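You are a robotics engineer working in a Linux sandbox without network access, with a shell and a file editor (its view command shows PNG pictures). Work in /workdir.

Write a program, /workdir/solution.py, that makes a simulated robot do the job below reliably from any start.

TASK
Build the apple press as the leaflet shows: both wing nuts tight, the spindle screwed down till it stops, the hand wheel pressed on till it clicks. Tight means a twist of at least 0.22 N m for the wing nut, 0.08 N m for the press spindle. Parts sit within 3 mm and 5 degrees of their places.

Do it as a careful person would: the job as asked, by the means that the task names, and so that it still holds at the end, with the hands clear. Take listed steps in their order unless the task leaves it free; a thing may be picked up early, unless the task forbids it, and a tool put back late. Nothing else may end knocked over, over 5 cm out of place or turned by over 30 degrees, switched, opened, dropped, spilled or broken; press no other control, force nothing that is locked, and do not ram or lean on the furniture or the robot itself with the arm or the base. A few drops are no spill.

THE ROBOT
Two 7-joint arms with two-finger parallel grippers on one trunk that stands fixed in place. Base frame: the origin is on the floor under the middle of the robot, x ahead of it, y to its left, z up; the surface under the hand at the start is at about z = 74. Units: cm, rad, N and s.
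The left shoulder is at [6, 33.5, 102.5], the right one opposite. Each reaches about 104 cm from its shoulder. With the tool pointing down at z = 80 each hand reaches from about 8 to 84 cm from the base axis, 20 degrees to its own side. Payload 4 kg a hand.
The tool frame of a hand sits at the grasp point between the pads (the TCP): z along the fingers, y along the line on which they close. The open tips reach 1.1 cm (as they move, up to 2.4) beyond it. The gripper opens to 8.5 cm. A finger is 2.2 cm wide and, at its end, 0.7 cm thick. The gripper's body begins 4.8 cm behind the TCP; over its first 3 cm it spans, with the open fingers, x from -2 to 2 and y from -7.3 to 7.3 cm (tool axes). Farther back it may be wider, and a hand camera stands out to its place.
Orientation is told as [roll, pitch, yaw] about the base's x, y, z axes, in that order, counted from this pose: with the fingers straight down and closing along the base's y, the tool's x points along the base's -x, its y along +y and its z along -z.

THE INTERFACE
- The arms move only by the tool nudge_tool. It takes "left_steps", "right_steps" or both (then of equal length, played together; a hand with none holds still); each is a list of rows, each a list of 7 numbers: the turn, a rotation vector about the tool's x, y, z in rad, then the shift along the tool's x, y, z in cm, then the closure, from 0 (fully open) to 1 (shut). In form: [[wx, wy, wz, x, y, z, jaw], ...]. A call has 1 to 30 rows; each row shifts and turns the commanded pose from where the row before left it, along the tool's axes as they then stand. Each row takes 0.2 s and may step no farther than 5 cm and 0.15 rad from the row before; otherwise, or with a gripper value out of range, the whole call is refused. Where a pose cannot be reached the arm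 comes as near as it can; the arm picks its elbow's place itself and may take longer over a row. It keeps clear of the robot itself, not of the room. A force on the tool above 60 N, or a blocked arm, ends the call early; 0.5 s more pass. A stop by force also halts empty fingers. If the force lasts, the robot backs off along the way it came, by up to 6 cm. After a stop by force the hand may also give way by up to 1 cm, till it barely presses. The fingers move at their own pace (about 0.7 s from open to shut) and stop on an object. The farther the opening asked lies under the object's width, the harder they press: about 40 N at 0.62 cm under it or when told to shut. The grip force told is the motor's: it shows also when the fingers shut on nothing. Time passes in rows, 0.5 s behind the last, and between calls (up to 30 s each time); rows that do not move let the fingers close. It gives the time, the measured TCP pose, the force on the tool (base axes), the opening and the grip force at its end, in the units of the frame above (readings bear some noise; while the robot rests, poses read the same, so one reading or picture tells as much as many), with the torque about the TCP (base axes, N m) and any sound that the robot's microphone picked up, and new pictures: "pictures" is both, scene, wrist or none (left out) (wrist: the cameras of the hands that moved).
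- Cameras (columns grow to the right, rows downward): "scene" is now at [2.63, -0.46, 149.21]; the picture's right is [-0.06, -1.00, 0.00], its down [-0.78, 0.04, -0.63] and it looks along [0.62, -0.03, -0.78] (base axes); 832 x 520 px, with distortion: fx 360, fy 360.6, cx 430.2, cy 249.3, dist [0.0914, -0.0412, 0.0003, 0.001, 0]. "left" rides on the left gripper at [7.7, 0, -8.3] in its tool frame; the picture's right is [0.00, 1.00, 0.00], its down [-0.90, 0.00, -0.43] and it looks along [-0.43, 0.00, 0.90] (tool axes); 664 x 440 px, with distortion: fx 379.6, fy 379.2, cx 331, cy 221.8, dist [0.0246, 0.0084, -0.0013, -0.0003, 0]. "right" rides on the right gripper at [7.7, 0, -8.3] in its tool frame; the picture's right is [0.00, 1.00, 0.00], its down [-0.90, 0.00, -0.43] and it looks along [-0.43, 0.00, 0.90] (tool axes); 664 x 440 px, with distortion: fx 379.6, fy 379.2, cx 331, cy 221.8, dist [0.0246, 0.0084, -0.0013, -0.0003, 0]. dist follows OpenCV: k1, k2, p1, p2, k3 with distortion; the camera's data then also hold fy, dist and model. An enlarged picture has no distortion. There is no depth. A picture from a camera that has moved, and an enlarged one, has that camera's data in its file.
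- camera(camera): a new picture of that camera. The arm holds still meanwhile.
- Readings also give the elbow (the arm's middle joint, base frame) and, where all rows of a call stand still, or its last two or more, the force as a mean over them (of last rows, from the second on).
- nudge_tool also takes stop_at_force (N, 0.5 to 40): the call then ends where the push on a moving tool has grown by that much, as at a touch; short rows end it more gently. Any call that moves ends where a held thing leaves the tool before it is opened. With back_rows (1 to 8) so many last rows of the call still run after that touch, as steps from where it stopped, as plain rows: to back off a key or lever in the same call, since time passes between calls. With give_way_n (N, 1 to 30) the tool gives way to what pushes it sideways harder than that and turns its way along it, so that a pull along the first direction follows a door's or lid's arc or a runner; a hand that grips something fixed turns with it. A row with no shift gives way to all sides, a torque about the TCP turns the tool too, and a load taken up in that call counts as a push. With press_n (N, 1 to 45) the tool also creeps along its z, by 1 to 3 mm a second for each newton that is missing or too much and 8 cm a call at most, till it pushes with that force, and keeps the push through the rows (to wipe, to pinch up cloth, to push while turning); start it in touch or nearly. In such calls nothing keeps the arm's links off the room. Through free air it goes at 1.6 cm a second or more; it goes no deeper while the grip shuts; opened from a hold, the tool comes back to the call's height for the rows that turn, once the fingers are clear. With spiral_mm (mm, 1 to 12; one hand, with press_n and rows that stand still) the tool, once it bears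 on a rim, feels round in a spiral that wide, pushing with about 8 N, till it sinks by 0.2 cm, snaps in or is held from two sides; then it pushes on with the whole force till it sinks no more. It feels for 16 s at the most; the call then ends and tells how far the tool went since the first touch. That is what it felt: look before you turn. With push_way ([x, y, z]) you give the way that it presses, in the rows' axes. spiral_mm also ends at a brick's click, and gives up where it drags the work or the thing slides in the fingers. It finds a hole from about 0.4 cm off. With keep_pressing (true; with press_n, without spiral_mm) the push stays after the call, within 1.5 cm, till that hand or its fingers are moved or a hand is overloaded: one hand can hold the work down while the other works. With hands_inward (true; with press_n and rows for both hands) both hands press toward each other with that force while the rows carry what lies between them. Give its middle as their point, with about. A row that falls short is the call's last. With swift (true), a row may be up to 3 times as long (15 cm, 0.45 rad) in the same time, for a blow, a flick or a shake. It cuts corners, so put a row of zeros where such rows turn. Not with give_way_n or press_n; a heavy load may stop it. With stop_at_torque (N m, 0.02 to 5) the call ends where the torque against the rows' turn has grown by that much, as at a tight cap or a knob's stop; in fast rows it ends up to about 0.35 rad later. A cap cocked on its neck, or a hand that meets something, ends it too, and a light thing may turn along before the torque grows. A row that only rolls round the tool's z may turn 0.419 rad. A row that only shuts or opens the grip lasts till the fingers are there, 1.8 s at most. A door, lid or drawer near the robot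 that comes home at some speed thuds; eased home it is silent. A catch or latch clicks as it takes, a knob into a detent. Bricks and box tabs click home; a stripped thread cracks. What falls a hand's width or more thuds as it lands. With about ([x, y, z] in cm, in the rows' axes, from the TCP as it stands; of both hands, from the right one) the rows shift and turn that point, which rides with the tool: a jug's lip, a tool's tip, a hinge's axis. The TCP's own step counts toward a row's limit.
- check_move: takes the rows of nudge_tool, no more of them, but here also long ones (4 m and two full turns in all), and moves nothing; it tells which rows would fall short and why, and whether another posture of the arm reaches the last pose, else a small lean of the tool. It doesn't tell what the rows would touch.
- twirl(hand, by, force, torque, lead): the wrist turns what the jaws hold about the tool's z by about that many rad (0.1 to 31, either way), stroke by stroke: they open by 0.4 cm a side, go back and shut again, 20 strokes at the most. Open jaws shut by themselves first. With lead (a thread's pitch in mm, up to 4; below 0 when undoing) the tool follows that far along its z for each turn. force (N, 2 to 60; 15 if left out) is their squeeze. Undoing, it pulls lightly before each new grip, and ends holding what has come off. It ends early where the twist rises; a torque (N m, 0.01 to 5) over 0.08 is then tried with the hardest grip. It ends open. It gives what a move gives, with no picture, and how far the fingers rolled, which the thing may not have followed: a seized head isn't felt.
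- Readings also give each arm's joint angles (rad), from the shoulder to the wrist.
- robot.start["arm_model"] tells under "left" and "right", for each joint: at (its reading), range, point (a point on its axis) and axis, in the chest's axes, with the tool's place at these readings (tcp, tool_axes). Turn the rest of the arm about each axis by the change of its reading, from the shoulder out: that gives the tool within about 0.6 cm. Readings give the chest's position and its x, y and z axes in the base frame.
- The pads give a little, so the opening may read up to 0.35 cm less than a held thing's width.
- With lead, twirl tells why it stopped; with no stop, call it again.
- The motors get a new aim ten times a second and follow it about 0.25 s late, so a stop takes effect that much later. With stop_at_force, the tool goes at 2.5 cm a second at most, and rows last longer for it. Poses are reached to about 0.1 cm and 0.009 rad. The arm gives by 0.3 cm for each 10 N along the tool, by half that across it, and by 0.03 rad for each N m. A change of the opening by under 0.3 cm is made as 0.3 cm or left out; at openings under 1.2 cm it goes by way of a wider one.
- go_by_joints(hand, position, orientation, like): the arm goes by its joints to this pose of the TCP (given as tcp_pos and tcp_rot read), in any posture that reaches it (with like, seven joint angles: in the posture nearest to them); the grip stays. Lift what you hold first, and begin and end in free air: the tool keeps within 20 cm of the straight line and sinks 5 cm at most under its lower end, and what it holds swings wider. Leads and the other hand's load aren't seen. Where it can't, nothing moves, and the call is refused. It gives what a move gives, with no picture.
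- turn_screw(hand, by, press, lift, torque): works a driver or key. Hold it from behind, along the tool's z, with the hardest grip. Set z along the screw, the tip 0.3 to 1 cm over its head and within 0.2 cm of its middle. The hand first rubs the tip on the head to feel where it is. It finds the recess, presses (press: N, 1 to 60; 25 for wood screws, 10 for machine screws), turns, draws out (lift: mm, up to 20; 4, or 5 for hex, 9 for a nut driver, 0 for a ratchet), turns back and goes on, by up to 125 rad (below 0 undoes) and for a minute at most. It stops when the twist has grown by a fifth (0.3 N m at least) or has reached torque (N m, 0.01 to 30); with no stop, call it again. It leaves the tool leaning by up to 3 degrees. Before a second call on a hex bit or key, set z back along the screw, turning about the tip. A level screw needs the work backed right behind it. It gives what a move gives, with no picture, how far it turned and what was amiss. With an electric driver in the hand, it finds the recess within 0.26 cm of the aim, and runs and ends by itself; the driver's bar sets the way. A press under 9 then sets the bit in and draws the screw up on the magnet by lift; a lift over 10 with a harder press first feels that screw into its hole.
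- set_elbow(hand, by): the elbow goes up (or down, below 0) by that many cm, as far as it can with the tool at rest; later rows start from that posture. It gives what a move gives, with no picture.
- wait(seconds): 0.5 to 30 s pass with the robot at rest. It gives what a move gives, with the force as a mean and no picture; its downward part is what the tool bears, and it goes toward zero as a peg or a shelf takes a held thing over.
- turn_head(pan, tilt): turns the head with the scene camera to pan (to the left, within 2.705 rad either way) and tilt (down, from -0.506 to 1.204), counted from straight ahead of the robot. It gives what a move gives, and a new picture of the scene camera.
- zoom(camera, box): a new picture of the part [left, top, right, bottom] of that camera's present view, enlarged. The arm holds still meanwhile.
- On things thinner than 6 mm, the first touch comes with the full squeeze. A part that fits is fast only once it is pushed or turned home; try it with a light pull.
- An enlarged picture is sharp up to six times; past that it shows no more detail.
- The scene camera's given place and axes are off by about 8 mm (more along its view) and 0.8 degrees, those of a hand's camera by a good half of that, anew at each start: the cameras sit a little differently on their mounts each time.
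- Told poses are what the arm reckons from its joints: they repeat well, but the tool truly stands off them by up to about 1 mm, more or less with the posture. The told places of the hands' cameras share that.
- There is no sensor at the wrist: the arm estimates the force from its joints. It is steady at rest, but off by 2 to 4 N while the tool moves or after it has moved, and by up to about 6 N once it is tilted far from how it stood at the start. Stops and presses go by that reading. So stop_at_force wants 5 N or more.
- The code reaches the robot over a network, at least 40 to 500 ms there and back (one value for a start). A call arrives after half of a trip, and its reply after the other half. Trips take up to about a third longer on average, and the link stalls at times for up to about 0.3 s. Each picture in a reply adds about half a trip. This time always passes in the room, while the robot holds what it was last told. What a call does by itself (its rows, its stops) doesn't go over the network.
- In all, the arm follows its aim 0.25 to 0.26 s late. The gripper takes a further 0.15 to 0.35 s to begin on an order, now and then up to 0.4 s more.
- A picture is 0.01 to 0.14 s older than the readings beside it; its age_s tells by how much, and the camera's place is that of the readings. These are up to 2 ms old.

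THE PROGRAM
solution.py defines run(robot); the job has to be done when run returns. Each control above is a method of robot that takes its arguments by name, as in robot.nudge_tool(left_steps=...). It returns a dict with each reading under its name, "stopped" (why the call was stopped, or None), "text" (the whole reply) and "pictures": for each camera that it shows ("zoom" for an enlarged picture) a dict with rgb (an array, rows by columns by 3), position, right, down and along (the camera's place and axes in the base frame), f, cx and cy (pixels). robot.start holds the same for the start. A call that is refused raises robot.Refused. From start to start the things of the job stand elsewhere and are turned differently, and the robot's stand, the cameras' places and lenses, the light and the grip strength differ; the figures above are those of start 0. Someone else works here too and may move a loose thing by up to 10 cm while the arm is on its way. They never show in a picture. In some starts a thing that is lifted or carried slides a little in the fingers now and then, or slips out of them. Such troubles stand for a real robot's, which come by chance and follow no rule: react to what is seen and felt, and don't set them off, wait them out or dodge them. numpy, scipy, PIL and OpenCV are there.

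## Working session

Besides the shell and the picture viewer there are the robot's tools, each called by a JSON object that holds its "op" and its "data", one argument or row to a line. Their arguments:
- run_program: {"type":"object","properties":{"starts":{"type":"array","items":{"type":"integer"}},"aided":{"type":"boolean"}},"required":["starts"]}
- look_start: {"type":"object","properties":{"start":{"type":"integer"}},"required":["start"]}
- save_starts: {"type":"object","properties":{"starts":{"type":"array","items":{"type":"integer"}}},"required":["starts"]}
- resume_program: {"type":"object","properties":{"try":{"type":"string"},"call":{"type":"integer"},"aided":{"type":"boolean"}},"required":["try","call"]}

Start 0 reads:
clock: 0.0
left_tcp_pos: [43.06, 16.19, 110.65]
left_tcp_rot: [0.0, -0.002, 0.002]
left_contact_force: [0.0, 0.0, 0.0]
left_torque: [0.0, 0.0, 0.0]
left_finger_gap: 8.52
left_grip_force: 0.1
left_joint angles: [-0.049, 0.283, -0.653, 1.393, 0.171, 1.522, 2.55]
left_elbow: [17.31, 34.2, 142.99]
right_tcp_pos: [49.77, -21.87, 102.82]
right_tcp_rot: [0.002, -0.002, 0.0]
right_contact_force: [0.0, 0.0, 0.0]
right_torque: [0.0, 0.0, 0.0]
right_finger_gap: 8.52
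right_grip_force: 0.0
right_joint angles: [-0.394, 0.571, -1.084, 1.45, 0.504, 1.419, 2.445]
right_elbow: [26.22, -42.4, 138.19]
chest position: [-0.02, 0.01, 102.49]
chest axes: [[1.0, 0.0004, 0.0], [-0.0004, 1.0, 0.0], [0.0, 0.0, 1.0]]
head pan, tilt: [-0.056, 0.895]
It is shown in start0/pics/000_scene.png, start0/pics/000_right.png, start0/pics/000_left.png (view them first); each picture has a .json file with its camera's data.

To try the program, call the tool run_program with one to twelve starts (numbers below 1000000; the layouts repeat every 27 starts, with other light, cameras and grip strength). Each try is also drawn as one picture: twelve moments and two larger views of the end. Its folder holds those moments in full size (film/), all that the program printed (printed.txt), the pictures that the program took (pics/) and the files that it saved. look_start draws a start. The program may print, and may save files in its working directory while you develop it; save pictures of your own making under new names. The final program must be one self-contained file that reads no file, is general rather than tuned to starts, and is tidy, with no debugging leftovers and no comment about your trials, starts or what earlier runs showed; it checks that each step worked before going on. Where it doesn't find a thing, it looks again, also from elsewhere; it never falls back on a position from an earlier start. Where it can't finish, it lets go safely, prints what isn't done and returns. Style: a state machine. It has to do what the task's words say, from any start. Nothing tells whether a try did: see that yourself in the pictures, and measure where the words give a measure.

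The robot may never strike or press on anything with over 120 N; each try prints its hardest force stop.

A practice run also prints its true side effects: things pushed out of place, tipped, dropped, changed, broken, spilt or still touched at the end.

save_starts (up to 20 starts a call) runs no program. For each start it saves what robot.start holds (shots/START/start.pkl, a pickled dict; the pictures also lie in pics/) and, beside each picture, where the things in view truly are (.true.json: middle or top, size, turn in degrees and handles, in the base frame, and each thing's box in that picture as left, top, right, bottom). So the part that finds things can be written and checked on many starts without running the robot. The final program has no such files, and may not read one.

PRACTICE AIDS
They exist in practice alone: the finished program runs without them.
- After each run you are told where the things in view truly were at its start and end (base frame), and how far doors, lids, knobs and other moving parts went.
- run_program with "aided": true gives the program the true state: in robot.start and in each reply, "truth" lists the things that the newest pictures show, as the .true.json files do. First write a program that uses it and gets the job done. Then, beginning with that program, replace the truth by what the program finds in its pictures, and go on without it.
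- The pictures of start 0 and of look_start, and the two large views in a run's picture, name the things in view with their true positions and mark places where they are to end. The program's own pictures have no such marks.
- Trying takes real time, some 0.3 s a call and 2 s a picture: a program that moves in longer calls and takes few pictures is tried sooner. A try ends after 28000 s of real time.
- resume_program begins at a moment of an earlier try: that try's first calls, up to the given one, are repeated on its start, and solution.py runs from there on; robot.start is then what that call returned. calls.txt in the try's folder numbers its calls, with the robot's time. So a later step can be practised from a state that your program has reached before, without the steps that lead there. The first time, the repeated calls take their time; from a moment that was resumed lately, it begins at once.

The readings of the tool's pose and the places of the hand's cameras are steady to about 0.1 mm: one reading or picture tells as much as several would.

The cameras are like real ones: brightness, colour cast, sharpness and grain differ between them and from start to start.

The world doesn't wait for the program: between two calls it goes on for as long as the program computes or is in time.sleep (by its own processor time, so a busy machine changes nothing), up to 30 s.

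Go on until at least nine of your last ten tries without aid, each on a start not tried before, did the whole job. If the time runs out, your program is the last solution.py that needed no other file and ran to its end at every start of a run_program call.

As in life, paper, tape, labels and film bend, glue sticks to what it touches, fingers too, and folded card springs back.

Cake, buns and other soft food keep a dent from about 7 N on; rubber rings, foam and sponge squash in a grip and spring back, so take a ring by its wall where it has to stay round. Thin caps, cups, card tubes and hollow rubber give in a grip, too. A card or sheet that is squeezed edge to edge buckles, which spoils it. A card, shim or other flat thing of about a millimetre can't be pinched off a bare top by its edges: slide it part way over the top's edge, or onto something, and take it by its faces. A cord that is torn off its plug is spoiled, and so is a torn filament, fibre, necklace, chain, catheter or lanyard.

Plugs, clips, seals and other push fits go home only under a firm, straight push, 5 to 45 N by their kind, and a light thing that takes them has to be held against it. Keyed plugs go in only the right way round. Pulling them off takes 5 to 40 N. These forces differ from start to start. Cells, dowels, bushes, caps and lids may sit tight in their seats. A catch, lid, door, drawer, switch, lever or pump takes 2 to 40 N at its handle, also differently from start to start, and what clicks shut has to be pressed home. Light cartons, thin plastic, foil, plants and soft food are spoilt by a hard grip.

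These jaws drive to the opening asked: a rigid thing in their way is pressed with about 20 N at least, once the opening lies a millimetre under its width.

```bash
cd /workdir; ls -laR . | head -50; for f in start0/pics/*.json; do echo $f; cat $f; echo; done; nproc; free -g; python3 -c "import cv2, numpy, scipy; print(cv2.__version__, numpy.__version__, scipy.__version__)"; pip list 2>/dev/null
```

```text
.:
total 16
drwxr-xr-x  4 agent agent 4096 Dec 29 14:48 .
drwxr-xr-x 22 root  root  4096 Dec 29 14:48 ..
drwxr-xr-x  2 agent agent 4096 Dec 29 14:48 pics
drwxr-xr-x  3 agent agent 4096 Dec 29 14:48 start0

./pics:
total 8
drwxr-xr-x 2 agent agent 4096 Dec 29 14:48 .
drwxr-xr-x 4 agent agent 4096 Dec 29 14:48 ..

./start0:
total 12
drwxr-xr-x 3 agent agent 4096 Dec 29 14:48 .
drwxr-xr-x 4 agent agent 4096 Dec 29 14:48 ..
drwxr-xr-x 2 agent agent 4096 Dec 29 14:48 pics

./start0/pics:
total 1488
drwxr-xr-x 2 agent agent   4096 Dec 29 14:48 .
drwxr-xr-x 3 agent agent   4096 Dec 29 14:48 ..
-rw-r--r-- 1 agent agent    270 Jan  1  1970 000_left.json
-rw-r--r-- 1 agent agent 424563 Jan  1  1970 000_left.png
-rw-r--r-- 1 agent agent    272 Jan  1  1970 000_right.json
-rw-r--r-- 1 agent agent 424327 Jan  1  1970 000_right.png
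-rw-r--r-- 1 agent agent    271 Jan  1  1970 000_scene.json
-rw-r--r-- 1 agent agent 650625 Jan  1  1970 000_scene.png
start0/pics/000_left.json
{"position": [35.26, 16.11, 118.95], "right": [-0.0024, 1.0, -0.0012], "down": [0.9022, 0.0027, 0.4313], "along": [0.4313, 0.0, -0.9022], "f": 379.6, "cx": 331.0, "cy": 221.8, "fy": 379.2, "dist": [0.0246, 0.0084, -0.0013, -0.0003, 0], "model": "radial", "age_s": 0.016}
start0/pics/000_right.json
{"position": [42.08, -21.79, 111.13], "right": [-0.0015, 1.0, 0.0003], "down": [0.9021, 0.0012, 0.4316], "along": [0.4316, 0.001, -0.9021], "f": 379.6, "cx": 331.0, "cy": 221.8, "fy": 379.2, "dist": [0.0246, 0.0084, -0.0013, -0.0003, 0], "model": "radial", "age_s": 0.047}
start0/pics/000_scene.json
{"position": [2.63, -0.46, 149.21], "right": [-0.0552, -0.9985, 0.0], "down": [-0.7787, 0.043, -0.6259], "along": [0.625, -0.0345, -0.7799], "f": 360.0, "cx": 430.2, "cy": 249.3, "fy": 360.6, "dist": [0.0914, -0.0412, 0.0003, 0.001, 0], "model": "radial", "age_s": 0.048}
2
               total        used        free      shared  buff/cache   available
Mem:               3           0           3           0           0           3
Swap:              0           0           0
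4.12.0 2.3.5 1.16.1
```

View /workdir/start0/pics/000_scene.png

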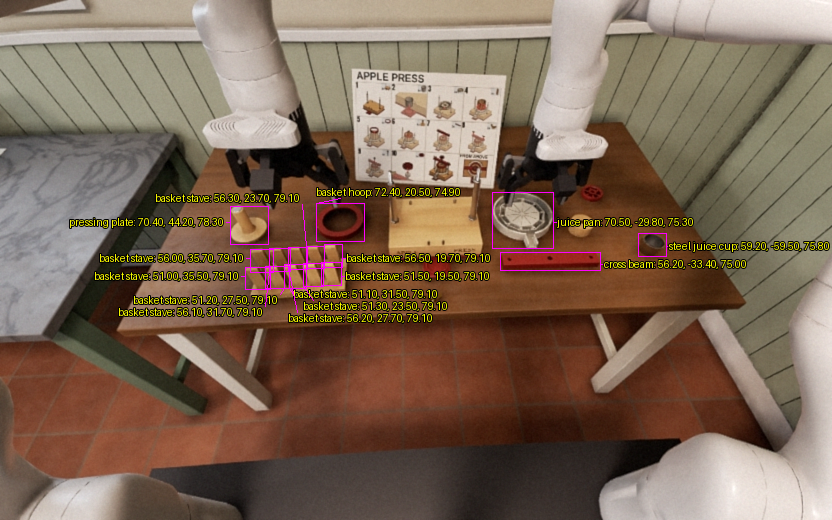

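View /workdir/start0/pics/000_left.png

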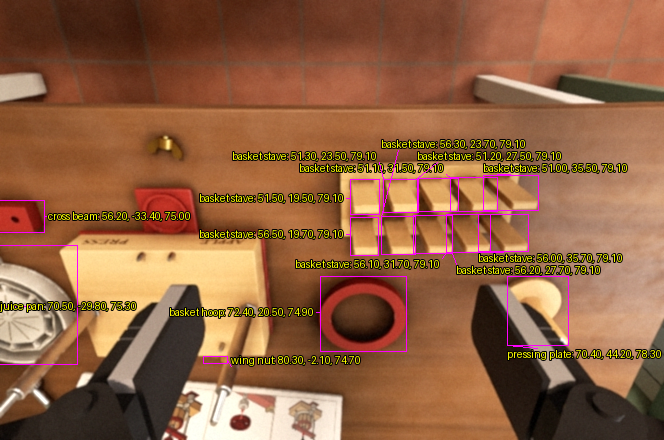

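View /workdir/start0/pics/000_right.png

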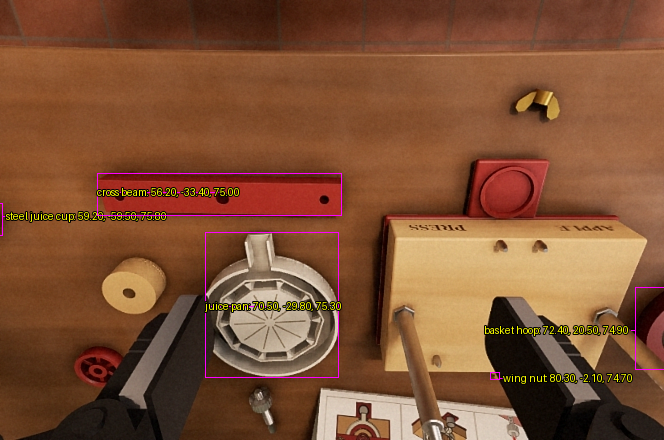

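```bash
cd /workdir; cat > solution.py <<'EOF'
import numpy as np, pickle
from PIL import Image
def run(robot):
    print({k:(v if k not in('pictures',) else list(v)) for k,v in robot.start.items()})
    r=robot.zoom(camera='scene',box=[345,60,515,195])
    print(r['text'])
    p=r['pictures']['zoom']; print({k:v for k,v in p.items() if k!='rgb'}, p['rgb'].shape)
    for i,(x,y) in enumerate([(350,75),(420,78),(350,112),(420,115),(350,140),(420,143)]):
        r=robot.zoom(camera='scene',box=[x,y,x+88,y+55])
    r=robot.zoom(camera='scene',box=[220,180,380,300])
    r=robot.zoom(camera='scene',box=[370,160,530,290])
    r=robot.zoom(camera='scene',box=[490,170,680,290])
EOF
```

```text
(no output)
```

{"op": "run_program", "data": {
  "starts": [0],
  "aided": true
}}

```text
start 0: the program ran to its end; ended at 1 s after 10 calls; force stops 0; side effects: none; picture: runs/001_start0/film.png
truly, at the start (base frame, cm): steel juice cup middle [59.2, -59.5, 75.8], turned 124.0 degrees; juice pan middle [70.5, -29.8, 75.3], turned -86.0 degrees; basket stave middle [51.0, 35.5, 79.1], turned -88.0 degrees; basket stave middle [51.1, 31.5, 79.1], turned -88.0 degrees; basket stave middle [51.2, 27.5, 79.1], turned -88.0 degrees; basket stave middle [51.3, 23.5, 79.1], turned -88.0 degrees; basket stave middle [51.5, 19.5, 79.1], turned -88.0 degrees; basket stave middle [56.0, 35.7, 79.1], turned -88.0 degrees; basket stave middle [56.1, 31.7, 79.1], turned -88.0 degrees; basket stave middle [56.2, 27.7, 79.1], turned -88.0 degrees; basket stave middle [56.3, 23.7, 79.1], turned -88.0 degrees; basket stave middle [56.5, 19.7, 79.1], turned -88.0 degrees; basket hoop middle [72.4, 20.5, 74.9], turned -164.0 degrees; pressing plate middle [70.4, 44.2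, 78.3], turned 41.0 degrees; cross beam middle [56.2, -33.4, 75.0], turned 89.0 degrees; wing nut middle [80.3, -2.1, 74.7], turned 66.0 degrees
truly, at the end (base frame, cm): steel juice cup middle [59.2, -59.5, 75.8], turned 124.0 degrees; juice pan middle [70.5, -29.8, 75.3], turned -86.0 degrees; basket stave middle [51.0, 35.5, 79.1], turned -88.0 degrees; basket stave middle [51.1, 31.5, 79.1], turned -88.0 degrees; basket stave middle [51.2, 27.5, 79.1], turned -88.0 degrees; basket stave middle [51.3, 23.5, 79.1], turned -88.0 degrees; basket stave middle [51.5, 19.5, 79.1], turned -88.0 degrees; basket stave middle [56.0, 35.7, 79.1], turned -88.0 degrees; basket stave middle [56.1, 31.7, 79.1], turned -88.0 degrees; basket stave middle [56.2, 27.7, 79.1], turned -88.0 degrees; basket stave middle [56.3, 23.7, 79.1], turned -88.0 degrees; basket stave middle [56.5, 19.7, 79.1], turned -88.0 degrees; basket hoop middle [72.4, 20.5, 74.9], turned -164.0 degrees; pressing plate middle [70.4, 44.2, 78.3], turned 41.0 degrees; cross beam middle [56.2, -33.4, 75.0], turned 89.0 degrees; wing nut middle [80.3, -2.1, 74.7], turned 66.0 degrees
.1], 'size': [2.6, 0.9, 9.0], 'yaw': -88.0, 'tilt': 0, 'foot_top_z': [74.6, 83.6]}, {'name': 'basket hoop', 'centre': [72.4, 20.5, 74.9], 'size': [12.4, 12.4, 1.8], 'yaw': -164.0, 'tilt': 0, 'foot_top_z': [74.0, 75.8]}, {'name': 'pressing plate', 'centre': [70.4, 44.2, 78.3], 'size': [8.9, 8.9, 8.7], 'yaw': 41.0, 'tilt': 0, 'foot_top_z': [74.0, 82.7]}, {'name': 'cross beam', 'centre': [56.2, -33.4, 75.0], 'size': [23.6, 3.4, 2.0], 'yaw': 89.0, 'tilt': 0, 'foot_top_z': [74.0, 76.0]}, {'name': 'wing nut', 'centre': [80.3, -2.1, 74.7], 'size': [4.0, 1.5, 2.2], 'yaw': 66.0, 'tilt': 90, 'foot_top_z': [74.0, 75.5]}], 'pictures': ['scene',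 'right', 'left'], 'arm_model': {'left': {'at': [-0.04922, 0.28274, -0.65188, 1.39242, 0.17087, 1.52193, 2.54923], 'range': [[-3.05433, 3.05433], [-2.19911, 2.19911], [-3.05433, 3.05433], [0.03491, 2.53073], [-3.05433, 3.05433], [-2.04204, 2.04204], [-3.05433, 3.05433]], 'point': [[6.0, 33.0, -12.84], [5.97, 33.54, 0.0], [11.8, 34.46, 20.2], [17.32, 34.23, 40.51], [34.26, 22.09, 39.62], [43.03, 16.18, 39.12], [43.04, 16.17, 22.37]], 'axis': [[0.0, 0.0, -1.0], [-0.0493, 0.9988, 0.0], [0.2786, 0.0137, 0.9603], [0.5428, 0.8227, -0.1692], [0.8292, -0.5569, -0.0479], [0.5576, 0.8301, 0.0007], [0.0012, 0.0, -1.0]], 'slides': [False, False, False, False, False, False, False], 'tcp': [43.06, 16.17, 8.17], 'tool_axes': [[-1.0, -0.0008, -0.0012], [-0.0008, 1.0, 0.0], [0.0012, 0.0, -1.0]]}, 'right': {'at': [-0.39479, 0.57125, -1.08455, 1.45019, 0.50457, 1.4186, 2.44433], 'range': [[-3.05433, 3.05433], [-2.19911, 2.19911], [-3.05433, 3.05433], [0.03491, 2.53073], [-3.05433, 3.05433], [-2.04204, 2.04204], [-3.05433, 3.05433]], 'point': [[6.0, -33.0, -12.84], [5.79, -33.5, 0.0], [16.05, -38.46, 17.7], [26.23, -42.38, 35.7], [41.7, -28.68, 32.89], [49.72, -21.94, 31.3], [49.73, -21.91, 14.56]], 'axis': [[0.0, 0.0, 1.0], [0.3846, 0.9231, 0.0], [-0.4991, 0.2079, -0.8412], [-0.5068, 0.7174, 0.478], [-0.7579, -0.635, 0.1496], [-0.6423, 0.7665, -0.0001], [-0.0015, -0.0012, 1.0]], 'slides': [False, False, False, False, False, False, False], 'tcp': [49.75, -21.89, 0.35], 'tool_axes': [[-1.0, -0.0002, -0.0015], [-0.0002, 1.0, 0.0012], [0.0015, 0.0012, -1.0]]}}}
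3.95 times; it has an f, cx and cy of its own
{'position': array([  2.63,  -0.46, 149.21]), 'right': array([-0.0555, -0.9985,  0.    ]), 'down': array([-0.7787,  0.0433, -0.6259]), 'along': array([ 0.6249, -0.0348, -0.7799]), 'f': 1421.4, 'cx': 416.9, 'cy': 731.0, 'age_s': 0.018} (518, 832, 3)
```

{"op": "save_starts", "data": {
  "starts": [0,1,2,3,4,5,6,7,8,9,10,11,12,13]
}}

```text
shots/0: start.pkl, pics/000_scene.true.json, pics/000_right.true.json, pics/000_left.true.json
shots/1: start.pkl, pics/000_scene.true.json, pics/000_right.true.json, pics/000_left.true.json
shots/2: start.pkl, pics/000_scene.true.json, pics/000_right.true.json, pics/000_left.true.json
shots/3: start.pkl, pics/000_scene.true.json, pics/000_right.true.json, pics/000_left.true.json
shots/4: start.pkl, pics/000_scene.true.json, pics/000_right.true.json, pics/000_left.true.json
shots/5: start.pkl, pics/000_scene.true.json, pics/000_right.true.json, pics/000_left.true.json
shots/6: start.pkl, pics/000_scene.true.json, pics/000_right.true.json, pics/000_left.true.json
shots/7: start.pkl, pics/000_scene.true.json, pics/000_right.true.json, pics/000_left.true.json
shots/8: start.pkl, pics/000_scene.true.json, pics/000_right.true.json, pics/000_left.true.json
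shots/9: start.pkl, pics/000_scene.true.json, pics/000_right.true.json, pics/000_left.true.json
shots/10: start.pkl, pics/000_scene.true.json, pics/000_right.true.json, pics/000_left.true.json
shots/11: start.pkl, pics/000_scene.true.json, pics/000_right.true.json, pics/000_left.true.json
shots/12: start.pkl, pics/000_scene.true.json, pics/000_right.true.json, pics/000_left.true.json
shots/13: start.pkl, pics/000_scene.true.json, pics/000_right.true.json, pics/000_left.true.json
```

```bash
cd /workdir; ls -R runs/001_start0; cat runs/001_start0/calls.txt; cat shots/0/pics/000_scene.true.json; echo; cat shots/0/pics/000_right.true.json
```

```text
runs/001_start0:
calls.txt
film
film.png
pics
printed.txt
solution.py

runs/001_start0/film:
00_0s.png
01_0s.png
02_0s.png
03_0s.png
04_0s.png
05_0s.png
06_1s.png
07_1s.png
08_1s.png
09_1s.png
10_1s.png
11_1s.png

runs/001_start0/pics:
000_left.json
000_left.png
000_right.json
000_right.png
000_scene.json
000_scene.png
001_zoom.json
001_zoom.png
002_zoom.json
002_zoom.png
003_zoom.json
003_zoom.png
004_zoom.json
004_zoom.png
005_zoom.json
005_zoom.png
006_zoom.json
006_zoom.png
007_zoom.json
007_zoom.png
008_zoom.json
008_zoom.png
009_zoom.json
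009_zoom.png
010_zoom.json
010_zoom.png
1 0.1 s zoom
2 0.2 s zoom
3 0.3 s zoom
4 0.3 s zoom
5 0.4 s zoom
6 0.5 s zoom
7 0.6 s zoom
8 0.7 s zoom
9 0.8 s zoom
10 0.9 s zoom
{"time_s": 0.0, "things": [{"name": "steel juice cup", "centre": [59.2, -59.5, 75.8], "size": [4.8, 4.8, 3.6], "yaw": 124.0, "tilt": 0, "foot_top_z": [74.0, 77.6], "box": [638, 233, 666, 256]}, {"name": "juice pan", "centre": [70.5, -29.8, 75.3], "size": [16.0, 18.8, 2.6], "yaw": -86.0, "tilt": 0, "foot_top_z": [74.0, 76.6], "box": [492, 192, 553, 248]}, {"name": "basket stave", "centre": [51.0, 35.5, 79.1], "size": [2.6, 0.9, 9.0], "yaw": -88.0, "tilt": 0, "foot_top_z": [74.6, 83.6], "box": [245, 267, 270, 289]}, {"name": "basket stave", "centre": [51.1, 31.5, 79.1], "size": [2.6, 0.9, 9.0], "yaw": -88.0, "tilt": 0, "foot_top_z": [74.6, 83.6], "box": [265, 266, 289, 288]}, {"name": "basket stave", "centre": [51.2, 27.5, 79.1], "size": [2.6, 0.9, 9.0], "yaw": -88.0, "tilt": 0, "foot_top_z": [74.6, 83.6], "box": [284, 264, 306, 288]}, {"name": "basket stave", "centre": [51.3, 23.5, 79.1], "size": [2.6, 0.9, 9.0], "yaw": -88.0, "tilt": 0, "foot_top_z": [74.6, 83.6], "box": [303, 263, 323, 286]}, {"name": "basket stave", "centre": [51.5, 19.5, 79.1], "size": [2.6, 0.9, 9.0], "yaw": -88.0, "tilt": 0, "foot_top_z": [74.6, 83.6], "box": [321, 262, 341, 285]}, {"name": "basket stave", "centre": [56.0, 35.7, 79.1], "size": [2.6, 0.9, 9.0], "yaw": -88.0, "tilt": 0, "foot_top_z": [74.6, 83.6], "box": [250, 249, 273, 272]}, {"name": "basket stave", "centre": [56.1, 31.7, 79.1], "size": [2.6, 0.9, 9.0], "yaw": -88.0, "tilt": 0, "foot_top_z": [74.6, 83.6], "box": [269, 248, 290, 271]}, {"name": "basket stave", "centre": [56.2, 27.7, 79.1], "size": [2.6, 0.9, 9.0], "yaw": -88.0, "tilt": 0, "foot_top_z": [74.6, 83.6],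 "box": [288, 247, 307, 269]}, {"name": "basket stave", "centre": [56.3, 23.7, 79.1], "size": [2.6, 0.9, 9.0], "yaw": -88.0, "tilt": 0, "foot_top_z": [74.6, 83.6], "box": [306, 246, 324, 268]}, {"name": "basket stave", "centre": [56.5, 19.7, 79.1], "size": [2.6, 0.9, 9.0], "yaw": -88.0, "tilt": 0, "foot_top_z": [74.6, 83.6], "box": [324, 244, 342, 267]}, {"name": "basket hoop", "centre": [72.4, 20.5, 74.9], "size": [12.4, 12.4, 1.8], "yaw": -164.0, "tilt": 0, "foot_top_z": [74.0, 75.8], "box": [316, 203, 364, 241]}, {"name": "pressing plate", "centre": [70.4, 44.2, 78.3], "size": [8.9, 8.9, 8.7], "yaw": 41.0, "tilt": 0, "foot_top_z": [74.0, 82.7], "box": [230, 206, 268, 244]}, {"name": "cross beam", "centre": [56.2, -33.4, 75.0], "size": [23.6, 3.4, 2.0], "yaw": 89.0, "tilt": 0, "foot_top_z": [74.0, 76.0], "box": [500, 252, 600, 270]}, {"name": "wing nut", "centre": [80.3, -2.1, 74.7], "size": [4.0, 1.5, 2.2], "yaw": 66.0, "tilt": 90, "foot_top_z": [74.0, 75.5]}]}
{"time_s": 0.0, "things": [{"name": "steel juice cup", "centre": [59.2, -59.5, 75.8], "size": [4.8, 4.8, 3.6], "yaw": 124.0, "tilt": 0, "foot_top_z": [74.0, 77.6], "box": [-10, 203, 2, 235]}, {"name": "juice pan", "centre": [70.5, -29.8, 75.3], "size": [16.0, 18.8, 2.6], "yaw": -86.0, "tilt": 0, "foot_top_z": [74.0, 76.6], "box": [205, 232, 338, 377]}, {"name": "basket stave", "centre": [51.0, 35.5, 79.1], "size": [2.6, 0.9, 9.0], "yaw": -88.0, "tilt": 0, "foot_top_z": [74.6, 83.6]}, {"name": "basket stave", "centre": [51.1, 31.5, 79.1], "size": [2.6, 0.9, 9.0], "yaw": -88.0, "tilt": 0, "foot_top_z": [74.6, 83.6]}, {"name": "basket stave", "centre": [51.2, 27.5, 79.1], "size": [2.6, 0.9, 9.0], "yaw": -88.0, "tilt": 0, "foot_top_z": [74.6, 83.6]}, {"name": "basket stave", "centre": [51.3, 23.5, 79.1], "size": [2.6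, 0.9, 9.0], "yaw": -88.0, "tilt": 0, "foot_top_z": [74.6, 83.6]}, {"name": "basket stave", "centre": [51.5, 19.5, 79.1], "size": [2.6, 0.9, 9.0], "yaw": -88.0, "tilt": 0, "foot_top_z": [74.6, 83.6]}, {"name": "basket stave", "centre": [56.0, 35.7, 79.1], "size": [2.6, 0.9, 9.0], "yaw": -88.0, "tilt": 0, "foot_top_z": [74.6, 83.6]}, {"name": "basket stave", "centre": [56.1, 31.7, 79.1], "size": [2.6, 0.9, 9.0], "yaw": -88.0, "tilt": 0, "foot_top_z": [74.6, 83.6]}, {"name": "basket stave", "centre": [56.2, 27.7, 79.1], "size": [2.6, 0.9, 9.0], "yaw": -88.0, "tilt": 0, "foot_top_z": [74.6, 83.6]}, {"name": "basket stave", "centre": [56.3, 23.7, 79.1], "size": [2.6, 0.9, 9.0], "yaw": -88.0, "tilt": 0, "foot_top_z": [74.6, 83.6]}, {"name": "basket stave", "centre": [56.5, 19.7, 79.1], "size": [2.6, 0.9, 9.0], "yaw": -88.0, "tilt": 0, "foot_top_z": [74.6, 83.6]}, {"name": "basket hoop", "centre": [72.4, 20.5, 74.9], "size": [12.4, 12.4, 1.8], "yaw": -164.0, "tilt": 0, "foot_top_z": [74.0, 75.8], "box": [635, 287, 673, 369]}, {"name": "pressing plate", "centre": [70.4, 44.2, 78.3], "size": [8.9, 8.9, 8.7], "yaw": 41.0, "tilt": 0, "foot_top_z": [74.0, 82.7]}, {"name": "cross beam", "centre": [56.2, -33.4, 75.0], "size": [23.6, 3.4, 2.0], "yaw": 89.0, "tilt": 0, "foot_top_z": [74.0, 76.0], "box": [97, 173, 341, 215]}, {"name": "wing nut", "centre": [80.3, -2.1, 74.7], "size": [4.0, 1.5, 2.2], "yaw": 66.0, "tilt": 90, "foot_top_z": [74.0, 75.5], "box": [490, 372, 499, 379]}]}
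```

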